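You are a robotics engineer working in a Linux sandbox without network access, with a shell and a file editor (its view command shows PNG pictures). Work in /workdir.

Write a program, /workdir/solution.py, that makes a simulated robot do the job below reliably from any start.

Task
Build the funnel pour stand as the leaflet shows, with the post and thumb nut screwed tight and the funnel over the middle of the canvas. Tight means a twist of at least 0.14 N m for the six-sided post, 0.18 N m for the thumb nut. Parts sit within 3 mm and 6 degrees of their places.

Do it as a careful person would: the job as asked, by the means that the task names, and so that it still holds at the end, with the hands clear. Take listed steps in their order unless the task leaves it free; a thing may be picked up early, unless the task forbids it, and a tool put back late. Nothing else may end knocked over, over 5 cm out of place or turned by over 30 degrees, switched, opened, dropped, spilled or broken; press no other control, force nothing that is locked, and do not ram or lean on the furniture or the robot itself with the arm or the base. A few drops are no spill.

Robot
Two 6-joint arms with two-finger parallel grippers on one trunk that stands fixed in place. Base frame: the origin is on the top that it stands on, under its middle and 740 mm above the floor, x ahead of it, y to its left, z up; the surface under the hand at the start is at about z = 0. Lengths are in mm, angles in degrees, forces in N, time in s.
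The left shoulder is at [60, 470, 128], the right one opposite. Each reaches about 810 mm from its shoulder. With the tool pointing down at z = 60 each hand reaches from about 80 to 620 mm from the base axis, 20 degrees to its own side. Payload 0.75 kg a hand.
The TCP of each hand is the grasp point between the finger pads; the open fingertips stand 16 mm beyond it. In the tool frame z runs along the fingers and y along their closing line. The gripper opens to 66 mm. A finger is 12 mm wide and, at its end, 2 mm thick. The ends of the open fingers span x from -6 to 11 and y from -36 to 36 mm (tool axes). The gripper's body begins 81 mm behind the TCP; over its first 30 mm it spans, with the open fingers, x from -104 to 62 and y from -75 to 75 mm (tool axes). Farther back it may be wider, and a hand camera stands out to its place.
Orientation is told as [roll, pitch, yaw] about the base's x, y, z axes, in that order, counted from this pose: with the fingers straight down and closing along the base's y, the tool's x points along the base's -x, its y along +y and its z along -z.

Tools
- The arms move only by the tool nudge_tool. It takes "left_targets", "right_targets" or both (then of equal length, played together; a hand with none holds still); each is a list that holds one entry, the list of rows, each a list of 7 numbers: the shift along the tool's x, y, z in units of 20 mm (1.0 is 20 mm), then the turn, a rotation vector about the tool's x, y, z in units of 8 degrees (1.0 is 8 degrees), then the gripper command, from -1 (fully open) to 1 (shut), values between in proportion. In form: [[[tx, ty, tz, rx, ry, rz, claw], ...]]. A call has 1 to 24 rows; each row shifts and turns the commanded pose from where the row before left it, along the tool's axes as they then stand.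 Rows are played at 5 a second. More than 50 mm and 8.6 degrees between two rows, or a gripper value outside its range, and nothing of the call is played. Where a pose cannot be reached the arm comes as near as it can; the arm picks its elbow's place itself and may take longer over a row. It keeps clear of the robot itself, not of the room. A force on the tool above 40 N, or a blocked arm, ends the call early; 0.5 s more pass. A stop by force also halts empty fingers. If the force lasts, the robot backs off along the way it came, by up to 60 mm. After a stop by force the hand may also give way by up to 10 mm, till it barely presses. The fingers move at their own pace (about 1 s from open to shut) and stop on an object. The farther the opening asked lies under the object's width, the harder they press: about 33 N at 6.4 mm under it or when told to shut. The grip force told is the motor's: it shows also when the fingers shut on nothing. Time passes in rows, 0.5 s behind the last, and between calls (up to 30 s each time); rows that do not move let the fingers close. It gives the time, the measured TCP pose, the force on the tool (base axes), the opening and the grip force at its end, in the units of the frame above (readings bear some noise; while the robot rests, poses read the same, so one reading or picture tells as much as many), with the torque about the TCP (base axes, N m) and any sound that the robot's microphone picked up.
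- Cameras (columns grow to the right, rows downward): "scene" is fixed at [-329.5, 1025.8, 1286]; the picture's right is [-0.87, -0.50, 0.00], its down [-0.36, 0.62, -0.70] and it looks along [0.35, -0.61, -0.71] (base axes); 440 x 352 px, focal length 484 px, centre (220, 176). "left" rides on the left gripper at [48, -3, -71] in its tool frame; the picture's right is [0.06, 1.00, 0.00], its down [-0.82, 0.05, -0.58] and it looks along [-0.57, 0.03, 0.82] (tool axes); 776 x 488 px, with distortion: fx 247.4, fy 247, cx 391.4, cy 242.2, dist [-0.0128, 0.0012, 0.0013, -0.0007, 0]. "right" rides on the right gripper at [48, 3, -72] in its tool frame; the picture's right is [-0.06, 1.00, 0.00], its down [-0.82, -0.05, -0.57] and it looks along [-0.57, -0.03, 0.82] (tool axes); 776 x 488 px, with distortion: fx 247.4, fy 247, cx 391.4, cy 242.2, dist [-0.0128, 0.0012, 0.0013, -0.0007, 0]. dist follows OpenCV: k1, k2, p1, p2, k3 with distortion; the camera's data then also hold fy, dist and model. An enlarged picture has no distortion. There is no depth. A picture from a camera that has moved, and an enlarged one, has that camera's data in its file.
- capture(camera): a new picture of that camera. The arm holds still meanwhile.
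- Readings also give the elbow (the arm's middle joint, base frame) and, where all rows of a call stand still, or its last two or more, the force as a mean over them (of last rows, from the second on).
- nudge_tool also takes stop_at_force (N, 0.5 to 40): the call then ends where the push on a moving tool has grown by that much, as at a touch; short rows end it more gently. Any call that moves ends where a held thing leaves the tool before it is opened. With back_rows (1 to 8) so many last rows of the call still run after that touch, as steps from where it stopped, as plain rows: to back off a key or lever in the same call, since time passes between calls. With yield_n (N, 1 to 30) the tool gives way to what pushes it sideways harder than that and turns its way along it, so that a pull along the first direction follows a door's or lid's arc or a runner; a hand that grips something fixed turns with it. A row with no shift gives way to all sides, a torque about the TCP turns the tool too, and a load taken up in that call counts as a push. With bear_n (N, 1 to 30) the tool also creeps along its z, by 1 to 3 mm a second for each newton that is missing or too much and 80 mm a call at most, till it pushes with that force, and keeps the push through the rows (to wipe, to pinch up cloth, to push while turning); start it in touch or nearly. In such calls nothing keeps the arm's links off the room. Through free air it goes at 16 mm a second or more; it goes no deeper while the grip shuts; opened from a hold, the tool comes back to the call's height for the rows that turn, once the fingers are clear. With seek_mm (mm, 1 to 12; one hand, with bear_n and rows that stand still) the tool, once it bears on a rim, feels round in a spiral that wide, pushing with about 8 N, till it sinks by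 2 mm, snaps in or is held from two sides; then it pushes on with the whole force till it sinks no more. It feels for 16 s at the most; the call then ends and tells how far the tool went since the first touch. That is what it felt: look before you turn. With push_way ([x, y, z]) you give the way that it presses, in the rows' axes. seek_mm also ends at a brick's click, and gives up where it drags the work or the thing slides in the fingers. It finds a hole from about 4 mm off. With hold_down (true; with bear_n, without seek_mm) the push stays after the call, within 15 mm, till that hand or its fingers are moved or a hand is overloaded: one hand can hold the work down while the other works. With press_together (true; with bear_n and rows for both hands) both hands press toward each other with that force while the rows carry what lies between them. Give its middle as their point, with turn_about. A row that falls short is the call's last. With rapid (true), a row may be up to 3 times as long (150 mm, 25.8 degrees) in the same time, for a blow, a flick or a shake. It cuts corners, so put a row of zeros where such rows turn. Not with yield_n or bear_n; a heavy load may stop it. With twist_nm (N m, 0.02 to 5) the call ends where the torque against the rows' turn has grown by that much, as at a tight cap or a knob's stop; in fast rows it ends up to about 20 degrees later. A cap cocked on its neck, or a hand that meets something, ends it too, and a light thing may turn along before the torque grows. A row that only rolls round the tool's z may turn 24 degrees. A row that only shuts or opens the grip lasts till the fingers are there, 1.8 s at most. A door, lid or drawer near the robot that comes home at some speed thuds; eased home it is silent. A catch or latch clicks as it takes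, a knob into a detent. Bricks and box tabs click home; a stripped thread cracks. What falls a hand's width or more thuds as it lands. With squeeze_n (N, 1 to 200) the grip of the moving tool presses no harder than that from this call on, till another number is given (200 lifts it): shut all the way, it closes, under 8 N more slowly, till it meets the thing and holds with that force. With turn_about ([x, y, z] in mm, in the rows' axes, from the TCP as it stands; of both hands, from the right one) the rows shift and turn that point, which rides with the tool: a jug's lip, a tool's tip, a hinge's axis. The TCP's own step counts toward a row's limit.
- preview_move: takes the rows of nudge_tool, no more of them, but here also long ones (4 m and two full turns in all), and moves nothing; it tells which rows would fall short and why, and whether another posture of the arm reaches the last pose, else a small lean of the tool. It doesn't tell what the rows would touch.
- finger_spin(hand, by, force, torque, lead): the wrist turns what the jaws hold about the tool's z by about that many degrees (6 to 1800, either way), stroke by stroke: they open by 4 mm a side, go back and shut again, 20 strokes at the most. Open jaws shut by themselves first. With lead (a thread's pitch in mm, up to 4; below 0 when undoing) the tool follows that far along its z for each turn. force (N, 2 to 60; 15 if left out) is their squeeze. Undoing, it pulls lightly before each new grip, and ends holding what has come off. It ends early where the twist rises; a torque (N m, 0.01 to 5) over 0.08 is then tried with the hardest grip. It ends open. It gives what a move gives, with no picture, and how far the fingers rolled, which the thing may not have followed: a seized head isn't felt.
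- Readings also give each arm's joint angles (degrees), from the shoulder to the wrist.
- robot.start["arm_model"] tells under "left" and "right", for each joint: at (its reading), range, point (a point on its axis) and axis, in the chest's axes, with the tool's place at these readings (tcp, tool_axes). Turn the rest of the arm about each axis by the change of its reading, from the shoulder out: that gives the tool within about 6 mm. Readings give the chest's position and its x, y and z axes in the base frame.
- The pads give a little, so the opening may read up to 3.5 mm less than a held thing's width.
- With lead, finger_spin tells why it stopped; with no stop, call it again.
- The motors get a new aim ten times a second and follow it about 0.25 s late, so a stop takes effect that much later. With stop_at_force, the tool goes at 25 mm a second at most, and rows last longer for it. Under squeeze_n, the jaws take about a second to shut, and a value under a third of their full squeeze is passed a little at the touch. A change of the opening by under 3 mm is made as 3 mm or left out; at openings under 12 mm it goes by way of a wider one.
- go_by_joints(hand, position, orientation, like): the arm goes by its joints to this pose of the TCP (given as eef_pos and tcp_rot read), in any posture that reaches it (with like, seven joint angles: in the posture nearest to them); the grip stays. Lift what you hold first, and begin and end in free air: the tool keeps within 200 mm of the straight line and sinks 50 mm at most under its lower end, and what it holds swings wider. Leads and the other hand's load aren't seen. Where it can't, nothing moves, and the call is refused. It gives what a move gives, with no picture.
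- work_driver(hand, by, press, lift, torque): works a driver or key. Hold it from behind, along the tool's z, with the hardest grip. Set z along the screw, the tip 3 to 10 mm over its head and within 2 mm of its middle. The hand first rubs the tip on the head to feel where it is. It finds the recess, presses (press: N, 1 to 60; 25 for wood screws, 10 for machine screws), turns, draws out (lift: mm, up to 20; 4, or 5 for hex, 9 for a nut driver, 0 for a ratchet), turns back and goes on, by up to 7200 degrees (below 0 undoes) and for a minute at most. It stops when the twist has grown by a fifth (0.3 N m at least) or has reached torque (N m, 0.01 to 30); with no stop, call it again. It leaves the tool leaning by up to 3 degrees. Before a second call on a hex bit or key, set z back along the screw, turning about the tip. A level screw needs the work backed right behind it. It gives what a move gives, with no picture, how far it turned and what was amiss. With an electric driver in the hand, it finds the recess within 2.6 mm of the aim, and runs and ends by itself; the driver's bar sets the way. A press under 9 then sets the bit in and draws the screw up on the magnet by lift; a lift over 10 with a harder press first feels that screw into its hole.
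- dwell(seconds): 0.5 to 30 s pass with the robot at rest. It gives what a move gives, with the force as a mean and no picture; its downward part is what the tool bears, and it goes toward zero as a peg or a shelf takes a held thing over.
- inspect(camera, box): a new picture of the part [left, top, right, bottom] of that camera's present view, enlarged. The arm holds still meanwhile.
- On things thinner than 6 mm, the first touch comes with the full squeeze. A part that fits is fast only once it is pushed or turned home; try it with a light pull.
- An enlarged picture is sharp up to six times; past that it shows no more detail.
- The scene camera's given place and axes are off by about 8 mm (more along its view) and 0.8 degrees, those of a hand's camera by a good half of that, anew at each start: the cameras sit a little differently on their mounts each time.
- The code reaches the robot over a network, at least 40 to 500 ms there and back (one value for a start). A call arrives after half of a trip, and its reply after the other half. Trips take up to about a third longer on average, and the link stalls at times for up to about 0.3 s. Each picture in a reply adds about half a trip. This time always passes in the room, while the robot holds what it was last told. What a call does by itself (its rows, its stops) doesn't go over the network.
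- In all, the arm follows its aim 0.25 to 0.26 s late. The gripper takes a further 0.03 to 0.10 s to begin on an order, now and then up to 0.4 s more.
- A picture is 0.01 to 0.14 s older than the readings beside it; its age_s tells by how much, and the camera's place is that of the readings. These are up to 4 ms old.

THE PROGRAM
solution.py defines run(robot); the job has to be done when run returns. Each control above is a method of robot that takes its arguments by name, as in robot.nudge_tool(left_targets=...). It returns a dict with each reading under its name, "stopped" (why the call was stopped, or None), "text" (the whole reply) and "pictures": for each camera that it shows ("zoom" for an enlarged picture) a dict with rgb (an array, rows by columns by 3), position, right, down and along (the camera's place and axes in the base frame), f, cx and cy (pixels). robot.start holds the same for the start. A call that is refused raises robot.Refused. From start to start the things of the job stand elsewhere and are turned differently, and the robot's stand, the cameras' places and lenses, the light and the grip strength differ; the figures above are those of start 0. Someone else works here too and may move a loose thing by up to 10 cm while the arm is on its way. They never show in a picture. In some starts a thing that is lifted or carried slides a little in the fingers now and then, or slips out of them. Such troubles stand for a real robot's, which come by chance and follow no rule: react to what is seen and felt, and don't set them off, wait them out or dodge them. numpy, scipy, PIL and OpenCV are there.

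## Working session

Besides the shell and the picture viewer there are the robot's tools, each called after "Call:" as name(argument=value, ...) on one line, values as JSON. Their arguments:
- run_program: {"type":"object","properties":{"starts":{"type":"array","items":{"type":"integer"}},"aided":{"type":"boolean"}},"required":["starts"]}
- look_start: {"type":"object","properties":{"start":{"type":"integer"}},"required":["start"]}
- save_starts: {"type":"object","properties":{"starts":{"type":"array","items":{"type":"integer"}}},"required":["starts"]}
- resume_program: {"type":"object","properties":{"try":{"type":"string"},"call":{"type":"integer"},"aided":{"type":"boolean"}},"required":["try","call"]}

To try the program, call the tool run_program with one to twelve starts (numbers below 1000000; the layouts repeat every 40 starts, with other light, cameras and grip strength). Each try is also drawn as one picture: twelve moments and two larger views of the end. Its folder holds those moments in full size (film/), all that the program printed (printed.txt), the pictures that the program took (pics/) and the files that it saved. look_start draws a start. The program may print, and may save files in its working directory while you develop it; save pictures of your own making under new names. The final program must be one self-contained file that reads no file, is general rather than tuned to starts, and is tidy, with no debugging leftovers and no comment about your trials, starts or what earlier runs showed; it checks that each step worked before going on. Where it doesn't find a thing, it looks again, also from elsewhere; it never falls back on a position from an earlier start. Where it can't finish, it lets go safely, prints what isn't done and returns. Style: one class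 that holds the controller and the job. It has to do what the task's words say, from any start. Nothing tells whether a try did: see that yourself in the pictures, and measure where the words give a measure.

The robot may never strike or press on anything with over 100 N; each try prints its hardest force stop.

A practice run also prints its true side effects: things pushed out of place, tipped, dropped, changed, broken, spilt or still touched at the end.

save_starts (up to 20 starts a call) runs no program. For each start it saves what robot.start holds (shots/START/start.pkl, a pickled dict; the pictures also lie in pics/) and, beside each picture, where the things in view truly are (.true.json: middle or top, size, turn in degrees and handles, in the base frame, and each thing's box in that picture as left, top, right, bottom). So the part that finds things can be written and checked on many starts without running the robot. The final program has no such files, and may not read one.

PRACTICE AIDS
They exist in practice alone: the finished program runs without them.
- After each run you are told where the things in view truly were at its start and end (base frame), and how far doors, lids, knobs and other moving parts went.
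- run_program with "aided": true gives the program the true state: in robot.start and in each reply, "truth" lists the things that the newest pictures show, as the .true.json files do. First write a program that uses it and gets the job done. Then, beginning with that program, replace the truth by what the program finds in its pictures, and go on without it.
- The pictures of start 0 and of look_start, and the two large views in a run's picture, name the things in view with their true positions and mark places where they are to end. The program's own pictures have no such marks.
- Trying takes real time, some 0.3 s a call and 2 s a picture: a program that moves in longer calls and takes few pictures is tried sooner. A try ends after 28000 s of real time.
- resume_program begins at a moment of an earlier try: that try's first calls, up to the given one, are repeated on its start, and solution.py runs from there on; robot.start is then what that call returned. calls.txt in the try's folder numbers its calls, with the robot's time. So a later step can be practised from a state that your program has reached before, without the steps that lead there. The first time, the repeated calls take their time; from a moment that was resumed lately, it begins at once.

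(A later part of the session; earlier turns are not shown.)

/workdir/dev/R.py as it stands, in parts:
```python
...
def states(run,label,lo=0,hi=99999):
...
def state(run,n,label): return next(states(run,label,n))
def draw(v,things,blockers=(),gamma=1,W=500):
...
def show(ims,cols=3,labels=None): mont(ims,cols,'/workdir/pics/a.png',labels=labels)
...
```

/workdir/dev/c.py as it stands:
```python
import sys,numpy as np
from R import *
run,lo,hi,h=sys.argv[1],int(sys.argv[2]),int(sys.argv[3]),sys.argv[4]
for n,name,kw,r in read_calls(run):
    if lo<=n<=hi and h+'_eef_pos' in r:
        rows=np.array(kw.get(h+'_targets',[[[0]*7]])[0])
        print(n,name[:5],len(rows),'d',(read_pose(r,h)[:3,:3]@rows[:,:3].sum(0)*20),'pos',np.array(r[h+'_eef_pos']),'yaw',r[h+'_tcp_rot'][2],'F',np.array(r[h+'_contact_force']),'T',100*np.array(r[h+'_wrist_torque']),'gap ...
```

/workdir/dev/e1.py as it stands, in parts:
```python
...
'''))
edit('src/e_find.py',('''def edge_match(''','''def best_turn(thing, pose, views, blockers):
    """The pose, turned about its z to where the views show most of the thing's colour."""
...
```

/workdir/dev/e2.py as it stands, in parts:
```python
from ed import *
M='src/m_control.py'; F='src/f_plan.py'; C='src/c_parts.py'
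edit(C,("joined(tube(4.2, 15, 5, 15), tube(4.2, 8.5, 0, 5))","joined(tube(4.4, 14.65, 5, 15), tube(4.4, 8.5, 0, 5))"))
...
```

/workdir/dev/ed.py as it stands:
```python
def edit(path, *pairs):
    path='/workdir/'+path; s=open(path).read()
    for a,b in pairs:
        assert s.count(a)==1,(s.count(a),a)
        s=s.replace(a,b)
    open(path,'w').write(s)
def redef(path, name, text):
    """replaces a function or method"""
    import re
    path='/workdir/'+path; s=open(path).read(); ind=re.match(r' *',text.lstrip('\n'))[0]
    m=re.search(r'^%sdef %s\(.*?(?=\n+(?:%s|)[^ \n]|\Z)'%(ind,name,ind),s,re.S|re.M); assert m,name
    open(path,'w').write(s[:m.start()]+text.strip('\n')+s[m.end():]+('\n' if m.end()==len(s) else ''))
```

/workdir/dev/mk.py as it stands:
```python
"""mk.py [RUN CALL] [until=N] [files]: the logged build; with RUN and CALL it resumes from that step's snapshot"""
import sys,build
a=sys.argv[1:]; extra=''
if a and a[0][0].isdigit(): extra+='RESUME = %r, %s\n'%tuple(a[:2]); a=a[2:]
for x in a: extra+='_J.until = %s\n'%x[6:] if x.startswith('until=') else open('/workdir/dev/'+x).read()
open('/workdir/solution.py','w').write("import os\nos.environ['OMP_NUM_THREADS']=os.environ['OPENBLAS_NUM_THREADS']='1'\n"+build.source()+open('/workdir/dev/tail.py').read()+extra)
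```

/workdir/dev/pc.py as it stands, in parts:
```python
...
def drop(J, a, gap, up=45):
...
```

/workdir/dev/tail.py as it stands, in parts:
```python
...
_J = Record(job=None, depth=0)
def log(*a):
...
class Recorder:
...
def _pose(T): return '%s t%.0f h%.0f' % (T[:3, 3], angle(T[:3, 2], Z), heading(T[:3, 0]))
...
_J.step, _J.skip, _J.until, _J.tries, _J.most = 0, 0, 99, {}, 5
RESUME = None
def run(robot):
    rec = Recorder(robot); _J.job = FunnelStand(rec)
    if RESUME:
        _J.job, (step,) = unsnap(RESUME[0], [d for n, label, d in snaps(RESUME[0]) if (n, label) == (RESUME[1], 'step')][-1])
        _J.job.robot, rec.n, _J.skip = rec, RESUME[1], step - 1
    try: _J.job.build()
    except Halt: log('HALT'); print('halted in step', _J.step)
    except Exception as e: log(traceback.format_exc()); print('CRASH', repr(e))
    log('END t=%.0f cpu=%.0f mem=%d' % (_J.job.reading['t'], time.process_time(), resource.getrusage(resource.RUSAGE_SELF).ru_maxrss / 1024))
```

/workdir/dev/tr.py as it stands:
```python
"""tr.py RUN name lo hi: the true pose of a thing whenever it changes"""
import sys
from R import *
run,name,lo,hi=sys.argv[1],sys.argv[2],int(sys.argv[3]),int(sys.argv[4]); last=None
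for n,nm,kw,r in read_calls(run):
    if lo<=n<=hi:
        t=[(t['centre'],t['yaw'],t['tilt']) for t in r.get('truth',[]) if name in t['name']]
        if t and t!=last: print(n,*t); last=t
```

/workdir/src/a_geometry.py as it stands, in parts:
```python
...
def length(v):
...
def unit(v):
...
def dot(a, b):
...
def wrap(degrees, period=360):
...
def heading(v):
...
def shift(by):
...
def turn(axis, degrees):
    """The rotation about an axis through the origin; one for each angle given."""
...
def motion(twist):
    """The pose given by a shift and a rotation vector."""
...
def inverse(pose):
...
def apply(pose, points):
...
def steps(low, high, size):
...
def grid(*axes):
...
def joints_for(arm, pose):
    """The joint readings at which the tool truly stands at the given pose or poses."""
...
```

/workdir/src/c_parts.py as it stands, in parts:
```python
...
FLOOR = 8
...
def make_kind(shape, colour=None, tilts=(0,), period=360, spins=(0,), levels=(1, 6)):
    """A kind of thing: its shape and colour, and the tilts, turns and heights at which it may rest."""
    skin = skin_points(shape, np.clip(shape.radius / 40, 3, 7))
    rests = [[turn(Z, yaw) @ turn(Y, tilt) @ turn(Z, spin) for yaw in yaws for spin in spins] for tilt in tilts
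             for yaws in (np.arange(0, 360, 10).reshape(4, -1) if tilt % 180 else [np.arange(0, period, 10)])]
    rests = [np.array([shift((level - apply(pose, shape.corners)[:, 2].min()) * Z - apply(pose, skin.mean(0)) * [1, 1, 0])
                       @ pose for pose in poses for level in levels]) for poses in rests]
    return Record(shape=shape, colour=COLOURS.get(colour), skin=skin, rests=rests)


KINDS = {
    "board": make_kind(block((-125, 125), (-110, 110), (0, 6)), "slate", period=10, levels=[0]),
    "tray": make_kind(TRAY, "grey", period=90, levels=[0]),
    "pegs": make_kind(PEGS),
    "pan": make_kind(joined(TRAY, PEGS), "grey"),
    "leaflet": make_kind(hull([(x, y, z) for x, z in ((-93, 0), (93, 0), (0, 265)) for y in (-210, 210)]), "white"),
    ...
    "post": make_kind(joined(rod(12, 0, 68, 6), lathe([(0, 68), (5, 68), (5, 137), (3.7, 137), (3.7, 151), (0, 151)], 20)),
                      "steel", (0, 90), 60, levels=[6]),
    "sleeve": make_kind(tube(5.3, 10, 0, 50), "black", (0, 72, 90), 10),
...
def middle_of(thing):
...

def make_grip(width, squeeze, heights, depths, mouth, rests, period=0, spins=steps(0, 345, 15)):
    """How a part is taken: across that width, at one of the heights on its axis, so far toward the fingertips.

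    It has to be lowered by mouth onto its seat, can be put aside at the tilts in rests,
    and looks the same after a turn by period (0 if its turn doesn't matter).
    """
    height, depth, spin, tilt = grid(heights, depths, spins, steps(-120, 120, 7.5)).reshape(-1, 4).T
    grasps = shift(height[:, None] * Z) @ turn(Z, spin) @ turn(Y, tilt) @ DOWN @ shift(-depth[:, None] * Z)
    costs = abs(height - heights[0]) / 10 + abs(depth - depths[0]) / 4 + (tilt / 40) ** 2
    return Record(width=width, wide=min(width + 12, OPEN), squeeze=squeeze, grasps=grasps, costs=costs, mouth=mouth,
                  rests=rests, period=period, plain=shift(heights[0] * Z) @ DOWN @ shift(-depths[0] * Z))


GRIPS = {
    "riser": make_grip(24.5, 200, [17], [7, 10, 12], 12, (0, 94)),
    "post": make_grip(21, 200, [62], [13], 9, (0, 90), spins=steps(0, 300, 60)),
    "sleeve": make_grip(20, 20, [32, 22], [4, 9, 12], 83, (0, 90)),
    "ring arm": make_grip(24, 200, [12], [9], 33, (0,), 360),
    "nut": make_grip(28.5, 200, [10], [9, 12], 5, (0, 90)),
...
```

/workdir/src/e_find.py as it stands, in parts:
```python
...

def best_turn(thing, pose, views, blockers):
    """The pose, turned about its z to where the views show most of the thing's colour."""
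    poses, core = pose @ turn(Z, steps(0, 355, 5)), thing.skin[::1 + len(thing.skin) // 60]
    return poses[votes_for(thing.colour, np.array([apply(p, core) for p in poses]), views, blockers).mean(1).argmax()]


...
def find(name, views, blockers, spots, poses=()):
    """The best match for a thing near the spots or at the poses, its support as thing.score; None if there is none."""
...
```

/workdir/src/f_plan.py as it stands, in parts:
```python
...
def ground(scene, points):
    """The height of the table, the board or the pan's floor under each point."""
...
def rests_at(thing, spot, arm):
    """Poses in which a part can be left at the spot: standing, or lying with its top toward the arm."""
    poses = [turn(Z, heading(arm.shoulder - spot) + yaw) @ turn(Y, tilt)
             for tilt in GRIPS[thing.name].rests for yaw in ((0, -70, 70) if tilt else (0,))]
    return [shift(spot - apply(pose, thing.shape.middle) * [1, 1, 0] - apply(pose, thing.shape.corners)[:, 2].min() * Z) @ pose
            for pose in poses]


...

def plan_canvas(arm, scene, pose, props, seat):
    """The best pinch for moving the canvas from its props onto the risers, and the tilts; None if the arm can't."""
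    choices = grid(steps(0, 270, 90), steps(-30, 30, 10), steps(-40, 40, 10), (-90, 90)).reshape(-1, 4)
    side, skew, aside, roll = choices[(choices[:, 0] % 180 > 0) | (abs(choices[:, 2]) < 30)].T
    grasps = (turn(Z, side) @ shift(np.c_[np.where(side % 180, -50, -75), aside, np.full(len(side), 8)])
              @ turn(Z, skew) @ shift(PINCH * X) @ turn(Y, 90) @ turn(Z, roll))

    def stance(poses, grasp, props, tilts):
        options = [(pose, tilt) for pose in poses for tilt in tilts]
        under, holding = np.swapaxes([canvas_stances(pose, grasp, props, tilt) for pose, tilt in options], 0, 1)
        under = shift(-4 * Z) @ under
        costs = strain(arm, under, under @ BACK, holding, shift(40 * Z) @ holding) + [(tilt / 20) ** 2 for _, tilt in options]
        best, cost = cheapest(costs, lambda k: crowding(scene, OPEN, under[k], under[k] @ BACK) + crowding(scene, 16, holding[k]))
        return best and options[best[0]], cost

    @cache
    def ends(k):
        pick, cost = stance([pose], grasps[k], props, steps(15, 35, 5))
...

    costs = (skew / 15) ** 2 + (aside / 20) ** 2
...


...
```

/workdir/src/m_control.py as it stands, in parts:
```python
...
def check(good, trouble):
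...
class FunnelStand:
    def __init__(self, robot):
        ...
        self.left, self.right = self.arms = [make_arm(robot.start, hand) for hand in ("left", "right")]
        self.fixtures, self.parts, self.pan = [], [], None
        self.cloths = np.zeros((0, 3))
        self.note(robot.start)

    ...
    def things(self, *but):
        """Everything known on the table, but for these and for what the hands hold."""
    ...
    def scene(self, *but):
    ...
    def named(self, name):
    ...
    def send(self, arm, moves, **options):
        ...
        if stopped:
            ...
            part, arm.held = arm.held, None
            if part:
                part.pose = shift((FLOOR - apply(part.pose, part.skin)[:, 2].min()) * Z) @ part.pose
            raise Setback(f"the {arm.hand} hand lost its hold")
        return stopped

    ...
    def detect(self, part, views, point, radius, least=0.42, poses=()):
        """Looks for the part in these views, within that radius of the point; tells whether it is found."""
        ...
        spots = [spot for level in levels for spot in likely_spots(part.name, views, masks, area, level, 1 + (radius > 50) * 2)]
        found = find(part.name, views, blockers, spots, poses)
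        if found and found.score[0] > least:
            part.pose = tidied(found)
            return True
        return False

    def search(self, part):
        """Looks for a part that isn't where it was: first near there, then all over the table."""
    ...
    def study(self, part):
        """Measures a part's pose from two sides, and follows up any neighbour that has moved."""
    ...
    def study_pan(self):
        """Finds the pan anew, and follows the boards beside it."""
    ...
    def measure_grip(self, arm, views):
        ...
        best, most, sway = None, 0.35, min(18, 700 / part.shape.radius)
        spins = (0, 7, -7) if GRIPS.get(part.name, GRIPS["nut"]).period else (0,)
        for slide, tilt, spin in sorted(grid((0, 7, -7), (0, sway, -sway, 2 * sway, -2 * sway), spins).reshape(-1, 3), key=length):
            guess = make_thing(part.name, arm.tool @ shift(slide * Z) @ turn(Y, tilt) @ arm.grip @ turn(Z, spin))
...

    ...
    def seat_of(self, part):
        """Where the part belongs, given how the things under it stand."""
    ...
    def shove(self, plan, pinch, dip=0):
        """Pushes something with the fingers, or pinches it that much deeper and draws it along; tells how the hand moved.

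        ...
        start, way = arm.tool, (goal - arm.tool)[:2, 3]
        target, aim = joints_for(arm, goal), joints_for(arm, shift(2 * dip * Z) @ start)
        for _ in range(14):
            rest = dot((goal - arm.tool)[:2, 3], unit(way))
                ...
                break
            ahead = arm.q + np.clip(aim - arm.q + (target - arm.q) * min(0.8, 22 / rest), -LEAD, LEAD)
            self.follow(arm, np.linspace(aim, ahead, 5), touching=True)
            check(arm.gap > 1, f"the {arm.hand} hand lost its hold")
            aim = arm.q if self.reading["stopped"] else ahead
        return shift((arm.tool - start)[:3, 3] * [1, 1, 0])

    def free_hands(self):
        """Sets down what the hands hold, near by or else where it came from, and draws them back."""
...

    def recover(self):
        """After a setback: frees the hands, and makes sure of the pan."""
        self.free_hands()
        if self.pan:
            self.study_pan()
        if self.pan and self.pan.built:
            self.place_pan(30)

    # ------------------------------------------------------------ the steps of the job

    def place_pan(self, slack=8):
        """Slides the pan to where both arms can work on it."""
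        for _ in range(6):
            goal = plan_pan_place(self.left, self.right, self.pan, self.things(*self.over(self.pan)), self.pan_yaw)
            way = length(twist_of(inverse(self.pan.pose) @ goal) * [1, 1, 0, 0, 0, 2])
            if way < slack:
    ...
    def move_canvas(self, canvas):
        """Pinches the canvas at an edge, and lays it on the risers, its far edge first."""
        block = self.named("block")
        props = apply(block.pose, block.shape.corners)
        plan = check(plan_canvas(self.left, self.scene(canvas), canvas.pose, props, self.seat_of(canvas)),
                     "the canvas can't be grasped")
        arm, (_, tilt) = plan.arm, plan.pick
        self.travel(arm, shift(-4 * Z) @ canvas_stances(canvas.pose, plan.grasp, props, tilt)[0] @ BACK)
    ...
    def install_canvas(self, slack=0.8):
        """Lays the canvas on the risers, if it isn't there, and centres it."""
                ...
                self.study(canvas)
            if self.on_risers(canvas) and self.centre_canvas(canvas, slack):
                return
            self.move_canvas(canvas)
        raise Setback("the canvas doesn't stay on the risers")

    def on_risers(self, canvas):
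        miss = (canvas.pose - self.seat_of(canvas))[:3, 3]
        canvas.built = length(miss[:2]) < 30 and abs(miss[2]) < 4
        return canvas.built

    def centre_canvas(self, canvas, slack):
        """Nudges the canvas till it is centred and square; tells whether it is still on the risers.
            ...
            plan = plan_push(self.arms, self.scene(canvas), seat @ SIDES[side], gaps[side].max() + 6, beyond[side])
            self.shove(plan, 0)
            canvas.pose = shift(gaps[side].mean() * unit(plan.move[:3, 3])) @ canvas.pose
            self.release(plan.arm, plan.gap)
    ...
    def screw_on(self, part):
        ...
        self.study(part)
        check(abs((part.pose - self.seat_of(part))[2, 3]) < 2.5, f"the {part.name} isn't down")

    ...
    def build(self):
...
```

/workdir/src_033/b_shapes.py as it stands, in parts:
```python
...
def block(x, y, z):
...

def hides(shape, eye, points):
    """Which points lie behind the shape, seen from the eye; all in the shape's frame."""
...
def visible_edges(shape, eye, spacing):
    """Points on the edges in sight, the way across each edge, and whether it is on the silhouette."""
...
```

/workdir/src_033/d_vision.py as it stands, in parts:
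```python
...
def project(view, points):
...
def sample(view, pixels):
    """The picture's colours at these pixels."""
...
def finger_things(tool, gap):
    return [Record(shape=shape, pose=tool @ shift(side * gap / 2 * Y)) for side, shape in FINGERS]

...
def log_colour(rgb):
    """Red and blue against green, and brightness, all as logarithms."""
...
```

```bash
cd /workdir/dev; python3 c.py 035_start56 62 80 right | cut -c1-130;  python3 tr.py 035_start56 pan 62 80 | cut -c1-100 | tr '\n' ' '; echo; python3 c.py 034_start52 64 82 right | cut -c1-130;  python3 tr.py 034_start52 pan 62 82 | cut -c1-100 | tr '\n' ' '; python3 c.py 035_start61 64 78 right | cut -c1-130
```

```text
62 nudge 2 d [ 0.8 -0.3 11.5] pos [330.2 -43.6  41.9] yaw 87.1 F [ 8.6 15.7 -2. ] T [-14.  10.  -4.] gap 24.4 
63 nudge 5 d [ -0.9  -2.8 -32.5] pos [330.8 -45.2  23. ] yaw 87.2 F [1.3 2.1 4.9] T [-29.   5.  -1.] gap 24.4 
64 nudge 2 d [ 0.1  4.4 -0.1] pos [330.7 -45.4  22.2] yaw 87.0 F [ -9.8 -17.    6.3] T [22.  4.  5.] gap 24.4 
65 nudge 2 d [0. 0. 0.] pos [330.1 -43.3  22. ] yaw 87.3 F [ -7.5 -12.8   3.5] T [36. -6. 14.] gap 3.9 
66 nudge 5 d [  6.2  -4.4 -14.2] pos [329.9 -44.5  22.5] yaw 87.7 F [-18.7 -27.4  21.9] T [ 29. -32. -33.] gap 3.9 
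67 nudge 5 d [ 6.6 -0.7  0.2] pos [329.9 -44.5  22.3] yaw 87.6 F [6.1 8.9 3.4] T [-14.  -7.  -8.] gap 4.2 stopped in row 2 (right 
68 nudge 5 d [  6.6  -1.5 -18.1] pos [330.1 -43.8  22.7] yaw 88.3 F [-17.1 -22.1  17.6] T [ 28. -35. -38.] gap 4.2 
69 nudge 5 d [ 9.   3.5 -0.8] pos [330.1 -43.6  22.6] yaw 88.0 F [ 8.1 13.3  5.1] T [-35.   6. -10.] gap 4.2 stopped in row 4 (rig
70 nudge 5 d [ 10.1   3.3 -16.4] pos [330.4 -43.2  22.5] yaw 88.2 F [ 7.  12.4  4.8] T [-13.  -4.  -3.] gap 4.5 stopped in row 5 (
71 nudge 5 d [ 12.3   6.8 -12.7] pos [331.9 -41.2  22.7] yaw 88.5 F [ 9.6 15.5  4.6] T [-20.   5.  -5.] gap 4.5 stopped in row 5 (
72 nudge 5 d [ 14.5   9.6 -10.7] pos [332.9 -39.6  22.9] yaw 88.6 F [ 9.9 17.3  5.1] T [-22.   3.  -4.] gap 4.5 stopped in row 5 (
73 nudge 5 d [15.4 11.1 -9.1] pos [334.6 -36.6  22.9] yaw 89.3 F [10.9 17.6  0.6] T [-24.  -1.  -1.] gap 4.5 stopped in row 5 (rig
74 nudge 5 d [16.1 11.8 -8.1] pos [338.4 -31.2  22.7] yaw 90.6 F [14.2 20.7  1.6] T [-25.   5.   1.] gap 4.5 stopped in row 5 (rig
75 nudge 5 d [17.5 12.6 -6.3] pos [340.9 -27.1  22.7] yaw 91.7 F [ 6.5 10.1  0.1] T [-12.   3.   4.] gap 4.5 stopped in row 5 (rig
76 nudge 5 d [18.8 13.8 -4.2] pos [345.1 -19.9  22.5] yaw 93.7 F [11.8 19.2  4.7] T [-28.   4.   0.] gap 4.5 stopped in row 5 (rig
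77 nudge 5 d [20.3 13.3 -2.7] pos [350.7 -10.3  22.4] yaw 96.2 F [ 0.6  2.3 -0.6] T [-10.   2.   7.] gap 4.2 stopped in row 5 (rig
78 nudge 5 d [23.  10.3 -2.4] pos [355.6  -2.   22.2] yaw 98.6 F [ 0.1  1.5 -0.3] T [-16.   0.  -3.] gap 4.2 stopped in row 5 (rig
79 nudge 5 d [21.   3.8 -2.2] pos [358.3   3.1  22.3] yaw 100.2 F [-22.8 -29.8   5.9] T [-19. -11. -24.] gap 4.2 
80 nudge 2 d [-16.4   2.   -0.5] pos [358.6   3.5  22.3] yaw 100.2 F [-12.2 -20.3  -2.8] T [ 33. -45.   2.] gap 3.9 
62 ([224.0, 5.0, 11.0], 82.0, 0) 66 ([223.0, 4.0, 11.0], 82.0, 0) 71 ([224.0, 5.0, 11.0], 82.0, 0) 72 ([225.0, 5.0, 11.0], 83.0, 0) 73 ([226.0, 7.0, 11.0], 83.0, 0) 74 ([229.0, 9.0, 11.0], 85.0, 0) 75 ([230.0, 11.0, 11.0], 86.0, 0) 76 ([234.0, 14.0, 11.0], 88.0, 0) 77 ([238.0, 19.0, 11.0], 91.0, 0) 78 ([242.0, 23.0, 11.0], 93.0, 0) 79 ([245.0, 25.0, 11.0], 95.0, 0) 
64 nudge 2 d [  3.2  -0.6 -10.1] pos [193.9   9.5  42.9] yaw 98.9 F [ -4.6 -12.7  -0.8] T [32.  4. -1.] gap 24.1 
65 nudge 5 d [ -1.1  -0.5 -22.2] pos [193.7  11.2  26.5] yaw 99.3 F [0.6 1.1 4.8] T [-29.   0.   1.] gap 24.1 
66 nudge 2 d [ 0.2 -0.9 -3.2] pos [193.3  10.4  22.5] yaw 98.9 F [0.4 1.7 6.1] T [-22.  14.  -2.] gap 24.1 
67 nudge 2 d [ 0.1  0.  -2.2] pos [193.4  10.4  22.4] yaw 98.8 F [-2.5 -9.7  6.2] T [24. -2. -8.] gap 23.9 
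68 nudge 2 d [0. 0. 0.] pos [194.1  10.9  22.4] yaw 99.2 F [-0.1  2.   9.3] T [-37.  10.   6.] gap 3.8 
69 nudge 5 d [-15.   10.6  -1.9] pos [193.1   9.4  23. ] yaw 99.1 F [ -4.  -31.4  15.3] T [25.  6. 50.] gap 3.9 
70 nudge 5 d [-12.6  13.6  -5.8] pos [194.2  20.1  22.9] yaw 97.1 F [1.3 7.4 0.7] T [-22.   3.  -2.] gap 3.9 stopped in row 5 (rig
71 nudge 5 d [-14.1  18.8  -2.6] pos [195.3  26.3  23.1] yaw 95.5 F [ -2.5 -25.5  -1.4] T [ 43. -22.  17.] gap 3.9 
72 nudge 5 d [-14.8  17.7  -0.5] pos [196.8  39.1  22.7] yaw 92.8 F [  1.1 -28.8   6.1] T [-10.  17.  -4.] gap 3.9 
73 nudge 5 d [-20.3  13.3  -0.5] pos [195.9  46.4  22.1] yaw 91.0 F [  8.  -22.9   4.3] T [-34.  34.  12.] gap 3.9 
74 nudge 5 d [-24.4   9.7  -0.3] pos [191.1  54.5  22. ] yaw 89.6 F [ 10.4 -27.2   4.2] T [-50.   1.  17.] gap 4.0 
75 nudge 5 d [-21.6   3.9  -0.1] pos [184.9  58.5  22.2] yaw 89.8 F [1.5 9.5 1. ] T [-23.  22.   2.] gap 3.9 stopped in row 5 (rig
76 nudge 5 d [-21.1   3.8   9.2] pos [184.8  58.2  22.1] yaw 89.4 F [ 9.3 20.8 -8.1] T [27. 15. 35.] gap 3.9 
77 nudge 5 d [-19.7   3.    2.9] pos [183.7  56.5  22.2] yaw 89.3 F [14.  22.  -8.9] T [32. 15. 48.] gap 3.9 
78 nudge 5 d [-18.9   4.3  -2.4] pos [176.4  54.4  22.6] yaw 89.7 F [  7.7 -14.2  -9.9] T [32.  5. 52.] gap 4.2 
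79 nudge 5 d [-13.2   4.  -11.6] pos [173.1  56.4  22.3] yaw 89.9 F [  9.7 -22.1   2.4] T [-15. -19.  56.] gap 4.0 
80 nudge 5 d [-10.7   3.7   0.1] pos [171.7  60.   21.9] yaw 89.7 F [ 11.4 -25.6  -0.2] T [-16. -35.  54.] gap 3.9 
81 nudge 5 d [-9.5  1.7 14.2] pos [166.   63.   22.3] yaw 89.7 F [18.7 16.1 -4.7] T [-23. -14.  44.] gap 3.9 
82 nudge 3 d [ 73.1 -13.3   0.4] pos [164.2  62.1  22.4] yaw 90.5 F [ -2.   -8.1 -11.3] T [ 30. -15.  24.] gap 3.8 
62 ([308.0, -38.0, 11.0], 99.0, 0) 69 ([307.0, -39.0, 11.0], 99.0, 0) 70 ([306.0, -34.0, 11.0], 97.0, 0) 71 ([305.0, -31.0, 11.0], 95.0, 0) 72 ([304.0, -24.0, 11.0], 92.0, 0) 73 ([301.0, -20.0, 11.0], 90.0, 0) 74 ([295.0, -15.0, 11.0], 89.0, 0) 75 ([288.0, -11.0, 11.0], 89.0, 0) 77 ([288.0, -12.0, 11.0], 90.0, 0) 78 ([282.0, -12.0, 11.0], 91.0, 0) 79 ([278.0, -11.0, 11.0], 91.0, 0) 80 ([276.0, -9.0, 11.0], 90.0, 0) 81 ([270.0, -7.0, 11.0], 90.0, 0) 82 ([269.0, -7.0, 11.0], 90.0, 0) 64 nudge 2 d [ -1.3  -4.  -20.3] pos [442.8 -76.8  46. ] yaw 93.5 F [-8.5 -7.7  0.1] T [ 25. -13.   3.] gap 24.6 
65 nudge 4 d [  0.3   0.1 -17.3] pos [443.7 -76.5  32.9] yaw 93.3 F [0.5 1.  4.5] T [-18.  25.   2.] gap 24.6 
66 nudge 2 d [-1.   0.2 -4.2] pos [443.1 -77.3  27.2] yaw 93.3 F [-0.7  0.   4.3] T [-23.  23.   2.] gap 24.6 
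67 nudge 2 d [1.5 2.5 1.1] pos [443.9 -76.3  27.1] yaw 93.3 F [-12.5 -13.    2.2] T [ 19. -10.   2.] gap 24.6 
68 nudge 2 d [0. 0. 0.] pos [442.5 -75.5  26.9] yaw 93.6 F [-9.5 -8.4  5. ] T [ 30. -22.  -3.] gap 3.8 
69 nudge 5 d [-16.5   8.1  28.1] pos [438.8 -82.4  27.4] yaw 91.4 F [ 26.1  21.1 -11.5] T [-18.  42.  14.] gap 4.0 
70 nudge 5 d [-17.9   8.    4. ] pos [433.6 -88.5  27.2] yaw 89.4 F [ 4.2  4.8 -0.2] T [-21.  38.   3.] gap 4.0 stopped in row 5 (
71 nudge 5 d [-20.5   8.7  12.2] pos [429.3 -94.6  27.5] yaw 87.4 F [23.5 17.  -7.4] T [-15.  50.  13.] gap 4.0 
72 nudge 5 d [-21.8   6.8   0.4] pos [ 421.7 -102.3   27.9] yaw 85.2 F [26.9 12.3 -8.8] T [-26.  42.  11.] gap 4.0 
73 nudge 5 d [-22.3   8.7  -0.3] pos [ 409.  -103.7   28.3] yaw 83.5 F [25.6  8.3 -8.9] T [-3. 12.  8.] gap 4.0 
74 nudge 5 d [-22.6   9.9  -0.6] pos [393.  -98.6  28.8] yaw 83.0 F [23.6  4.6 -7. ] T [  4. -10.  15.] gap 4.0 
75 nudge 5 d [-22.9   9.7  -0.7] pos [371.6 -88.7  29.4] yaw 83.0 F [24.9  6.4 -5.9] T [-49.   1.  31.] gap 4.0 
76 nudge 5 d [-18.    6.9  -1. ] pos [354.  -81.7  29.9] yaw 82.5 F [24.   6.6 -5.2] T [-44. -11.  30.] gap 4.0 
77 nudge 5 d [-4.6  0.3 -3.5] pos [342.4 -75.9  30.2] yaw 82.8 F [22.5  7.  -3.1] T [-39.  18.   3.] gap 3.8 
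78 nudge 3 d [ 42.  -30.2   0.9] pos [342.2 -76.4  29.8] yaw 82.6 F [ 0.3 -0.5 -7.3] T [ 4. -5. -4.] gap 3.8 
```

```bash
cd /workdir/dev; cp -r ../src ../src_035; cat > e3.py <<'E'
from ed import *
M='src/m_control.py'; F='src/f_plan.py'; C='src/c_parts.py'; E='src/e_find.py'
edit(M,('''        target, aim = joints_for(arm, goal), joints_for(arm, shift(2 * dip * Z) @ start)
''','''        target, aim = joints_for(arm, goal), None
'''),
('''            ahead = arm.q + np.clip(''','''            if aim is None:
                aim = joints_for(arm, shift(2 * (goal - arm.tool)[2, 3] * Z) @ arm.tool)
            ahead = arm.q + np.clip('''),
('''aim = arm.q if self.reading["stopped"] else ahead''','''aim = None if self.reading["stopped"] else ahead'''),
('''[2, 3]) < 2.5, f"the {part.name} isn't down")''','''[2, 3]) < 3, f"the {part.name} isn't down")'''),
('''        self.fixtures, self.parts, self.pan = [], [], None
        self.cloths = np.zeros((0, 3))
''','''        self.fixtures, self.parts, self.pan = [], [], None
        self.cloths, self.fallen, self.canvas_laid = np.zeros((0, 3)), None, False
'''),
('''            if part:
                part.pose = shift((FLOOR''','''            if part:
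                self.fallen = part
                part.pose = shift((FLOOR'''),
('''        block = self.named("block")
        props = apply(block.pose, block.shape.corners)
        plan = check(plan_canvas(self.left, self.scene(canvas), canvas.pose, props, self.seat_of(canvas)),
                     "the canvas can't be grasped")
''','''        props = props_under(self.scene(canvas), canvas)
        plans = (plan_canvas(arm, self.scene(canvas), canvas.pose, props, self.seat_of(canvas)) for arm in self.arms)
        plan = check(len(props) and next(filter(None, plans), None), "the canvas can't be grasped")
'''),
('''            if self.on_risers(canvas) and self.centre_canvas(canvas, slack):
''','''            if self.on_risers(canvas) and self.centre_canvas(canvas, slack):
                self.canvas_laid = True
'''),
('''        miss = (canvas.pose - self.seat_of(canvas))[:3, 3]
        canvas.built = length(miss[:2]) < 30 and abs(miss[2]) < 4
''','''        miss = inverse(self.seat_of(canvas)) @ canvas.pose
        canvas.built = length(miss[:2, 3]) < 30 and abs(miss[2, 3]) < 4 and abs(wrap(heading(miss[:3, 0]), 180)) < 25
'''),
('''            self.shove(plan, 0)
''','''            if not plan and length(miss[:2]) < 2.5 and abs(miss[5]) < 5:
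                return True
            self.shove(plan, 0)
'''),
('''        found = find(part.name, views, blockers, spots, poses)
''','''        found = find(part.name, views, blockers, spots, poses)
        if not (found and found.score[0] > least) and radius > 50 and part.name in ("riser", "post"):
            spots = grid(*(steps(low, high, 2.5) for low, high in area), [0]).reshape(-1, 3)
            spots[:, 2], least = ground(self.scene(), spots), 0.5
            found = find(part.name, views, blockers, [], traced_poses(part.name, views, blockers, spots))
'''))
redef(M,'recover','''
    def recover(self):
        """After a setback: frees the hands, and makes sure of the pan, of a part that fell and of the canvas."""
        self.free_hands()
        if self.pan:
            self.study_pan()
        if self.pan and self.pan.built:
            canvas, fallen = self.named("canvas"), self.fallen
            for part in [canvas] * self.canvas_laid + [fallen] if fallen else []:
                self.study(part)
            self.fallen = None
            self.place_pan(30)
            if self.canvas_laid and (fallen or not canvas.built):
                self.install_canvas(1.6)
''')
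edit(F,('''def plan_canvas(''','''def props_under(scene, canvas):
    """The points on which the canvas rests."""
    corners = apply(canvas.pose, canvas.shape.corners)
    under = (abs(apply(inverse(canvas.pose), scene.points)) < (75, 50, 5)).all(1)
    return np.vstack([scene.points[under], corners[corners[:, 2] < ground(scene, corners) + 4]])


def plan_canvas('''))
edit(E,('''def best_turn(''','''def slope_view(view, blockers):
    """The view with the slopes of its brightness for colours, and with none where the blockers are."""
    light = cv2.GaussianBlur(log_colour(view.rgb.astype(np.float32))[..., 2], (0, 0), 0.8)
    slopes = np.dstack([*np.gradient(light)[::-1], 0 * light])
    for thing in [*finger_things(view.tool, view.gap), *blockers]:
        if thing.name != "pan":
            patch = cv2.convexHull(project(view, apply(thing.pose, thing.shape.corners)).round().astype(np.int32))
            cv2.polylines(cv2.fillConvexPoly(slopes, patch, 0), [patch], True, 0, 5)
    slopes[[0, -1]] = slopes[:, [0, -1]] = 0
    return Record(**{**vars(view), "rgb": slopes})


def traced_poses(name, views, blockers, spots):
    """The few resting poses at the spots in which the thing's outline runs along most edges, for a pale thing on pale ground."""
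    kind, centre, found = KINDS[name], spots.mean(0), []
    views = [slope_view(view, blockers) for view in views if view.focus[0] < 1.1 * view.arm.lens.focus[0]][:4]
    for tilt in kind.tilts:
        for yaw in np.arange(0, 360 if tilt % 180 else kind.period, 220 / kind.shape.radius):
            pose = resting(kind.shape, turn(Z, yaw) @ turn(Y, tilt))
            scores = np.zeros(len(spots))
            for view in views:
                points, across, _ = visible_edges(kind.shape, apply(inverse(pose), view.eye - centre), kind.shape.radius / 6)
                points, across = apply(pose, points), across @ pose[:3, :3].T
                normals = unit(project(view, centre + points + across) - project(view, centre + points))
                slopes = sample(view, project(view, spots[:, None] + points))[..., :2]
                scores += np.minimum(abs(dot(slopes, normals)) / 0.03, 1).mean(1)
            found.append((scores.max(), shift(spots[scores.argmax()]) @ pose))
    return [pose for _, pose in sorted(found, key=lambda pair: -pair[0])[:4]]


def best_turn('''))
edit('src/d_vision.py',("Record(shape=shape, pose=tool @","Record(name=\"finger\", shape=shape, pose=tool @"))
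edit('src/b_shapes.py',('''def hides(''','''def resting(shape, pose):
    """The pose, shifted so that the shape rests on the level 0 with its middle over the origin."""
    return shift(-apply(pose, shape.middle) * [1, 1, 0] - apply(pose, shape.corners)[:, 2].min() * Z) @ pose


def hides('''))
edit(F,('''    poses = [turn(Z, heading(arm.shoulder - spot) + yaw) @ turn(Y, tilt)
             for tilt in GRIPS[thing.name].rests for yaw in ((0, -70, 70) if tilt else (0,))]
    return [shift(spot - apply(pose, thing.shape.middle) * [1, 1, 0] - apply(pose, thing.shape.corners)[:, 2].min() * Z) @ pose
            for pose in poses]
''','''    return [shift(spot) @ resting(thing.shape, turn(Z, heading(arm.shoulder - spot) + yaw) @ turn(Y, tilt))
            for tilt in GRIPS[thing.name].rests for yaw in ((0, -70, 70) if tilt else (0,))]
'''))
edit(C,("skin=skin, rests=rests)","skin=skin, rests=rests, tilts=tilts, period=period)"),
('''spins=steps(0, 300, 60)),''','''spins=steps(0, 330, 30)),'''))
E
python3 e3.py; cat > n7.py <<'E'
from R import *
import time
sol.log=lambda *a:print('   ',*a)
J,(a,k)=state('034_start52',447,'detect'); part,views=a[:2]
for t in J.things(): vars(t).update(vars(KINDS[t.name]))
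c=J.named('canvas'); print(J.detect(c,views,middle_of(c),130), sol._pose(c.pose))
ims=[]
for J2,(a,k) in list(states('034_start52','detect',447,476))[1:]:
    sol._J.job=J; part=J.named('post'); views=a[1]; t=time.time()
    print(J2.n,a[2],a[3],J.detect(part,views,a[2],a[3]),time.time()-t)
    ims.append(draw(views[0],[part],W=700))
show(ims,2)
E
python3 n7.py | cat
```

```text
    find canvas [340.8  -3.7  38.8] t0 h55 0.81/0.82 
True [340.8  -3.7  38.8] t0 h55
    find post [169.2  87.1  24.9] t95 h152 0.34/0.23 (4s)
    find post [187.   10.8  22.4] t89 h138 0.67/0.01 
447 [195.4  -3.7  83.9] 130 True 15.519640922546387
    find post [192.2 -81.8  62.5] t90 h-93 0.20/0.10 (4s)
    find post [187.5  11.4  20.8] t89 h138 0.61/0.02 
456 [195.4  -3.7  15. ] 190 True 41.31835055351257
    find post [232.   59.3  63.1] t90 h-92 0.27/0.15 (3s)
    find post [167.5  38.2   8.7] t92 h4 0.45/0.40 
465 [ 200 -130   15] 190 False 38.04643940925598
    find post [313.9  94.8  24.2] t93 h-13 0.27/0.18 (3s)
    find post [187.4  12.1  23.1] t90 h139 0.62/0.06 
476 [200 130  15] 190 True 36.676130056381226
```

```bash
cd /workdir/dev; cat > e4.py <<'E'
from ed import *
M='src/m_control.py'; F='src/f_plan.py'; C='src/c_parts.py'; E='src/e_find.py'
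edit(C,("period=0, spins=steps(0, 345, 15)):","period=0, flats=15):"),
('''    and looks the same after a turn by period (0 if its turn doesn't matter).
''','''    looks the same after a turn by period (0 if its turn doesn't matter), and has its flats so far apart.
'''),
("grid(heights, depths, spins, steps","grid(heights, depths, steps(0, 345, 15), steps"),
("+ (tilt / 40) ** 2\n","+ (tilt / 40) ** 2 + 8 * (spin % flats > 0)\n"),
("spins=steps(0, 330, 30)),","flats=60),"),
('''"steel", (0, 90), 60, levels=[6]),''','''"steel", (0, 90), 60, [30], [6]),'''))
edit(E,("resting(kind.shape, turn(Z, yaw) @ turn(Y, tilt))","resting(kind.shape, turn(Z, yaw) @ turn(Y, tilt) @ turn(Z, 30))"))
edit(M,('''        spins = (0, 7, -7) if GRIPS.get(part.name, GRIPS["nut"]).period else (0,)
''','''        spins = {"post": (0, 20, -20), "ring arm": (0, 7, -7), "divider": (0, 7, -7)}.get(part.name, [0])
'''))
edit('dev/tail.py',('''    try: _J.job.build()
''','''    try: _J.hook(_J.job); _J.job.build()
'''),("RESUME = None\n","RESUME = None\n_J.hook = lambda job: None\n"))
E
python3 e4.py; cat > h52.py <<'E'
def _hook(job):
    job.canvas_laid=True; job.fallen=job.named('post'); job.recover()
_J.hook=_hook
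_J.until=8
E
cat > drop.py <<'E'
# drops each named part once, at a random moment of its way, within _J.near of the pan's middle
_send = FunnelStand.send
_J.dice = np.random.default_rng()
def _send2(s, arm, moves, **o):
    part = arm.held
    if part and part.name in _J.drops and _J.sweeping and not o:
        way = [arm.tool]
        for m in moves: way.append(way[-1] @ motion(m))
        ok = [k for k in range(1, len(way)) if length((way[k] - s.pan.pose)[:2, 3]) < _J.near]
        if ok and (_J.dice.random() < 0.6 or length((way[-1] - s.seat_of(part))[:2, 3]) < 70):
            _J.drops.remove(part.name); _send(s, arm, moves[:_J.dice.choice(ok)]); log('DROP', part.name, _pose(part.pose))
            s.robot.nudge_tool(**{arm.hand + '_targets': [[[0] * 6 + [max(1 - (arm.gap + 8) / 33, -1)]] * 2]})
            return _send(s, arm, np.zeros((8, 6)))
    return _send(s, arm, moves, **o)
FunnelStand.send = _send2
_sweep = FunnelStand.sweep
def _sweep2(s, *a):
    _J.sweeping = True
    try: return _sweep(s, *a)
    finally: _J.sweeping = False
FunnelStand.sweep = _sweep2
_J.sweeping, _J.near, _J.drops = False, 200, []
E
python3 mk.py 034_start52 439 h52.py
```

```text
(no output)
```

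Call:
resume_program(try="034_start52", call=439, aided=true)

```text
start 52: the program crashed; ended at 783 s after 0 calls; force stops 1, the hardest at 40 N; side effects: none; picture: runs/036_start52/film.png
truly, at the start (base frame, mm): drip pan middle [308.0, -38.0, 11.0], turned 99.0 degrees; canvas riser middle [458.0, 292.0, 21.0], turned -124.0 degrees; canvas riser middle [402.0, 182.0, 21.0], turned 53.0 degrees; canvas riser middle [455.0, 151.0, 21.0], turned 116.0 degrees; canvas riser middle [262.0, 171.0, 21.0], turned 175.0 degrees; small canvas middle [325.0, 225.0, 49.0], turned -90.0 degrees; spacer sleeve middle [517.0, -340.0, 9.0], turned -94.0 degrees; ring arm middle [331.0, -395.0, 16.0], turned -113.0 degrees; pouring funnel middle [440.0, -245.0, 49.0], turned 90.0 degrees; funnel divider middle [360.0, -297.0, 28.0], turned 113.0 degrees; six-sided post middle [455.0, -385.0, 82.0], turned 90.0 degrees; thumb nut middle [284.0, -290.0, 14.0], turned 61.0 degrees; funnel board middle [365.0, -305.0, 31.0], turned -90.0 degrees; riser board middle [365.0, 225.0, 21.0], turned -90.0 degrees; funnel stand leaflet middle [634.0, -52.0, 133.0], turned -92.0 degrees; red painting t-shirt middle [306.0, -579.0, 35.0], its own corners (two of the hem, then the upper outer ends) [[246.0, -603.0, 1.0], [297.0, -556.0, 1.0], [412.0, -590.0, 1.0], [330.0, -618.0, 1.0]], the middle of its top edge [322.0, -600.0, 77.0], 17% lying open
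truly, at the end (base frame, mm): drip pan middle [269.0, -7.0, 11.0], turned 90.0 degrees; canvas riser middle [258.0, -68.0, 23.0], turned -67.0 degrees; canvas riser middle [330.0, -67.0, 23.0], turned 169.0 degrees; canvas riser middle [258.0, 52.0, 23.0], turned -167.0 degrees; canvas riser middle [330.0, 53.0, 23.0], turned 107.0 degrees; small canvas middle [335.0, -8.0, 46.0], turned -125.0 degrees; spacer sleeve middle [517.0, -340.0, 9.0], turned -94.0 degrees; ring arm middle [330.0, -395.0, 16.0], turned -113.0 degrees; pouring funnel middle [439.0, -246.0, 49.0], turned 90.0 degrees; funnel divider middle [359.0, -297.0, 28.0], turned 112.0 degrees; six-sided post middle [233.0, 66.0, 20.0], turned -40.0 degrees; thumb nut middle [283.0, -290.0, 14.0], turned 60.0 degrees; yellow towel middle [335.0, 486.0, 22.0], its own corners [[279.0, 530.0, 1.0], [241.0, 446.0, 28.0], [267.0, 419.0, 1.0], [475.0, 424.0, 3.0]], 28% lying open; riser board middle [365.0, 225.0, 21.0], turned -90.0 degrees; funnel board middle [364.0, -305.0, 31.0], turned -90.0 degrees
Traceback (most recent call last):
  File "solution.py", line 2126, in run
    rec = Recorder(robot); _J.job = FunnelStand(rec)
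                                    ~~~~~~~~~~~^^^^^
  File "solution.py", line 1245, in __init__
    self.left, self.right = self.arms = [make_arm(robot.start, hand) for hand in ("left", "right")]
                                         ~~~~~~~~^^^^^^^^^^^^^^^^^^^
  File "solution.py", line 140, in make_arm
    model, picture = start["arm_model"][hand], start["pictures"][hand]
                                               ~~~~~~~~~~~~~~~~~^^^^^^
KeyError: 'left'
```

```bash
cd /workdir/dev; python3 - <<'E'
from ed import *
edit('dev/tail.py',("rec = Recorder(robot); _J.job = FunnelStand(rec)","rec = Recorder(robot); _J.job = None if RESUME else FunnelStand(rec)"))
E
python3 mk.py 034_start52 439 h52.py
```

```text
(no output)
```

Call:
resume_program(try="034_start52", call=439, aided=true)

```text
start 52: the program ran to its end; ended at 1362 s after 280 calls; force stops 0; side effects: none; picture: runs/037_start52/film.png
truly, at the start (base frame, mm): drip pan middle [308.0, -38.0, 11.0], turned 99.0 degrees; canvas riser middle [458.0, 292.0, 21.0], turned -124.0 degrees; canvas riser middle [402.0, 182.0, 21.0], turned 53.0 degrees; canvas riser middle [455.0, 151.0, 21.0], turned 116.0 degrees; canvas riser middle [262.0, 171.0, 21.0], turned 175.0 degrees; small canvas middle [325.0, 225.0, 49.0], turned -90.0 degrees; spacer sleeve middle [517.0, -340.0, 9.0], turned -94.0 degrees; ring arm middle [331.0, -395.0, 16.0], turned -113.0 degrees; pouring funnel middle [440.0, -245.0, 49.0], turned 90.0 degrees; funnel divider middle [360.0, -297.0, 28.0], turned 113.0 degrees; six-sided post middle [455.0, -385.0, 82.0], turned 90.0 degrees; thumb nut middle [284.0, -290.0, 14.0], turned 61.0 degrees; funnel board middle [365.0, -305.0, 31.0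], turned -90.0 degrees; riser board middle [365.0, 225.0, 21.0], turned -90.0 degrees; funnel stand leaflet middle [634.0, -52.0, 133.0], turned -92.0 degrees; red painting t-shirt middle [306.0, -579.0, 35.0], its own corners (two of the hem, then the upper outer ends) [[246.0, -603.0, 1.0], [297.0, -556.0, 1.0], [412.0, -590.0, 1.0], [330.0, -618.0, 1.0]], the middle of its top edge [322.0, -600.0, 77.0], 17% lying open
truly, at the end (base frame, mm): drip pan middle [266.0, -8.0, 11.0], turned 91.0 degrees; canvas riser middle [256.0, -69.0, 23.0], turned -63.0 degrees; canvas riser middle [328.0, -67.0, 23.0], turned 170.0 degrees; canvas riser middle [255.0, 52.0, 23.0], turned -167.0 degrees; small canvas middle [293.0, -8.0, 46.0], turned -90.0 degrees; spacer sleeve middle [517.0, -340.0, 9.0], turned -94.0 degrees; ring arm middle [330.0, -395.0, 16.0], turned -113.0 degrees; pouring funnel middle [439.0, -246.0, 49.0], turned 90.0 degrees; funnel divider middle [359.0, -297.0, 28.0], turned 112.0 degrees; six-sided post middle [186.0, -9.0, 84.0], turned 33.0 degrees; thumb nut middle [283.0, -290.0, 14.0], turned 60.0 degrees; yellow towel middle [335.0, 486.0, 22.0], its own corners [[279.0, 530.0, 1.0], [241.0, 446.0, 28.0], [267.0, 419.0, 1.0], [475.0, 424.0, 3.0]], 28% lying open; riser board middle [365.0, 225.0, 21.0], turned -90.0 degrees; funnel board middle [364.0, -305.0, 31.0], turned -90.0 degrees
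Not done: the sleeve, the ring arm, the thumb nut, the ring arm's turn, the funnel, the divider, the last check
```

```bash
cd /workdir/dev
./lg 037_start52 | grep -v "track_base" | cut -c1-150 | head -70
```

```text
#439  recover
#454    find canvas [340.5  -5.3  37.8] t0 h55 0.76/0.60 
#462    find post [175.2 -19.8  17.5] t88 h176 0.26/0.18 (3s)
#462    find post [322.2  92.2  19.8] t92 h-90 0.32/0.20 (4s)
#462    find post [187.2  11.   22.1] t89 h139 0.67/0.01 
#471    find post [186.6  10.7  23. ] t89 h138 0.71/0.07 
#471    place_pan 30.0
#471      plan_pan_place [273.   -4.    1.1] t0 h90 
#471    install_canvas 1.6
#471      move_canvas canvas
#471        plan_canvas 10.3 pick [384.   42.2  46.1] lean 91>-135 tilt 25 place [305.6  59.4  46.9] lean 90>-100 tilt 30 (4s)
#485        measure_grip in tool [ 1.4  8.4 66.9] axis [  -0.4 -100.     0.2] h-1 0.70 
#500      find canvas [290.1  -0.8  39.2] t0 h89 0.68/0.40 
#504      gauge canvas [ 3.3  7.9  0.8 -1.8] 0.77 
#504      shove 0.0
#511      = left from [226.6  -5.4  60.7] lean 0>149 by [14.8  0.1 -0. ] got [15.3 -0.3 -0. ] 
#518      gauge canvas [ 3.8 -1.3  0.9  0. ] 0.78 
#518      shove 0.0
#526      = left from [297.   86.5  60.4] lean 0>170 by [ 0.1 -9.8 -0. ] got [ -0.6 -10.1   0. ] 
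#534      gauge canvas [-2.1 -2.1  0.9  0.2] 0.76 
#534      shove 0.0
#543      = right from [362.7  -4.2  60.4] lean 0>126 by [-8.2 -0.1  0. ] got [-8.6 -1.2  0. ] 
#550      gauge canvas [-2.4 -1.4  0.8 -0.1] 0.76 
#550      shove 0.0
#558      = right from [298.2 -94.9  60.5] lean 0>-89 by [-0.1  8.5 -0. ] got [0.9 9.4 0. ] 
#565      gauge canvas [-0.8 -1.8  0.6 -0.5] 0.81 
#565  STEP 8
#565  install post
#574    find post [186.8  10.8  22.9] t89 h138 0.72/0.07 (3s)
#574    plan_move left 18.1 pick [220.4  63.3  34.2] lean 38>-39 place [153.5 255.1  25. ] lean 0>69 REST (6s)
#583    set_down left
#588      measure_grip in tool [-62.9  -0.1  13.9] axis [100.    0.3   2.4] h-91 0.85 
#600    find post [219.3 261.   13. ] t92 h-85 0.61/0.36 
#600    plan_move left 12.3 pick [147.8 259.   19.4] lean 47>2 place [185.4  -9.   86. ] lean 45>30  
#610    insert left post
#615      measure_grip in tool [42.9 -0.  55. ] axis [-69.3   0.2 -72.1] h140 0.82 
#630      feel_down False foot [ 0.2 -0.8 10.3] 
#631      STOP stopped in row 3 (left hand): it sank and bears again, or is held from two sides; the comm touch: [-1.8, 1.8, -9.6]
#631      feel_down True foot [ 1.5 -0.2  0.7] 
#632      lower True miss [-2.5  1.6  0.4] F[-1.5  6.3  7. ] gap 23.1 
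#644    find post [167.9 -52.5   8.9] t7 h105 0.41/0.38 (3s)
#644    find post [191.9  -3.1  15.1] t0 h178 0.62/-0.08 (4s)
#652    find post [192.2  -3.2  15.4] t0 h177 0.60/-0.07 (3s)
#652    on_seat True [-0.4  0.4  6.2] 
#652  tighten post
#706    STOP stopped in row 24 (right hand): the torque grew by the amount asked; the commanded pose is
#707    snug True q5 133 T 0.32 F[3.2 7.7 3.3] gap 20.3 
#719  find post [190.3  -6.3  10.6] t0 h-60 0.61/-0.09 
#719  END t=1361 cpu=78 mem=331
```

```bash
cd /workdir/dev; cat > p1.py <<'E'
"""residuals after canvas pushes and ring nudges"""
import re,glob,sys,numpy as np
np.set_printoptions(precision=2,suppress=True)
first=[];ring=[]
for f in sorted(glob.glob('/workdir/runs/'+sys.argv[1]+'/out.txt')):
    L=open(f).read().splitlines(); g=[]; seen=set(); row=[]; prev=None; pushed=None
    for l in L:
        if 'install_canvas' in l: seen=set(); prev=None
        m=re.search(r'gauge canvas \[(.*?)\]',l)
        if m:
            v=np.array(m[1].split(),float)
            if prev is not None and pushed:
                ax=int(abs(prev[1])+abs(prev[3])*.52>abs(prev[0])+abs(prev[3])*.52); s=np.sign(prev[ax]); r=v[ax]*s
                row.append('%s%s:%.1f>%.1f'%(pushed[0],'xy'[ax],abs(prev[ax]),r))
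                if (ax,s) not in seen: first.append(r)
                seen.add((ax,s))
            prev=v; pushed=None
        m=re.search(r'= (left|right) from',l)
        if m: pushed=m[1]
    ro=[float(l.split()[-1]) for l in L if 'ring_offset' in l]
    print(f.split('/')[3],*row,'| ring',ro)
print(np.mean(first),np.std(first),len(first))
E
python3 p1.py '03[3-7]*'
```

```text
033_start44 lx:4.9>0.8 lx:0.8>-0.8 ly:3.2>0.3 lx:5.4>0.8 | ring [96.06]
033_start45 ly:6.2>1.4 lx:3.6>0.5 ly:1.4>-1.4 ly:1.4>-0.5 | ring [6.87, -0.02, 0.41]
033_start46 ly:2.3>0.6 | ring []
033_start47 ry:1.9>-1.3 ly:1.3>-0.6 | ring [5.95, -0.17, -0.31]
033_start48 lx:8.4>-1.3 ry:2.4>-0.2 lx:1.3>0.7 | ring [5.64, -0.16, 0.87]
033_start49 lx:3.8>-0.8 ly:2.4>0.8 rx:0.9>-0.3 ly:1.2>0.6 | ring [6.97, 0.76, 0.57, 0.12]
033_start50 lx:1.7>1.1 lx:1.1>-0.2 | ring []
033_start51 lx:4.3>-2.2 ly:3.2>0.3 rx:2.0>-0.1 | ring [7.52, 1.4, 0.92, 1.14, 1.14, -0.5, -0.91, 7.02, 0.72]
034_start52 rx:10.0>0.8 ry:3.3>0.9 rx:1.1>-0.1 ry:1.8>-0.9 lx:4.3>-0.6 | ring []
034_start53 lx:4.3>0.4 ly:1.3>0.3 | ring [8.57, 0.04, -0.83]
035_start54 lx:2.9>-0.7 ly:1.2>-0.7 rx:0.8>0.0 | ring [6.65, 0.65, 1.07, 0.09]
035_start55 ly:3.8>-1.8 lx:3.3>-1.6 lx:1.6>0.1 ly:1.3>0.1 | ring [7.77, -1.02, 7.02, 0.52, -0.31]
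035_start56 lx:3.1>-1.9 rx:1.9>-0.7 | ring [8.53, 0.09, 2.04, -0.88]
035_start57 ly:1.4>0.6 rx:1.3>-1.1 ly:1.3>-0.2 lx:2.0>-1.2 | ring [5.9, 0.97, -0.14, -0.21]
035_start59 lx:3.7>-1.2 lx:1.2>-0.2 | ring [3.5, 0.29, -0.14]
035_start60 lx:5.0>-0.4 ly:3.2>0.6 | ring [6.36, 0.24, 0.35]
035_start61 ly:6.1>0.9 lx:1.5>-1.3 rx:1.3>-0.5 | ring [3.57, 0.64, 1.15, -0.08]
035_start62 lx:1.7>0.3 ly:1.4>0.0 | ring [6.93, -0.43, -0.02]
036_start52 | ring []
037_start52 ly:7.9>-1.3 lx:3.8>-2.1 rx:2.1>2.4 rx:2.4>0.8 | ring []
-0.22765957446808513 0.9847133998555814 47
```

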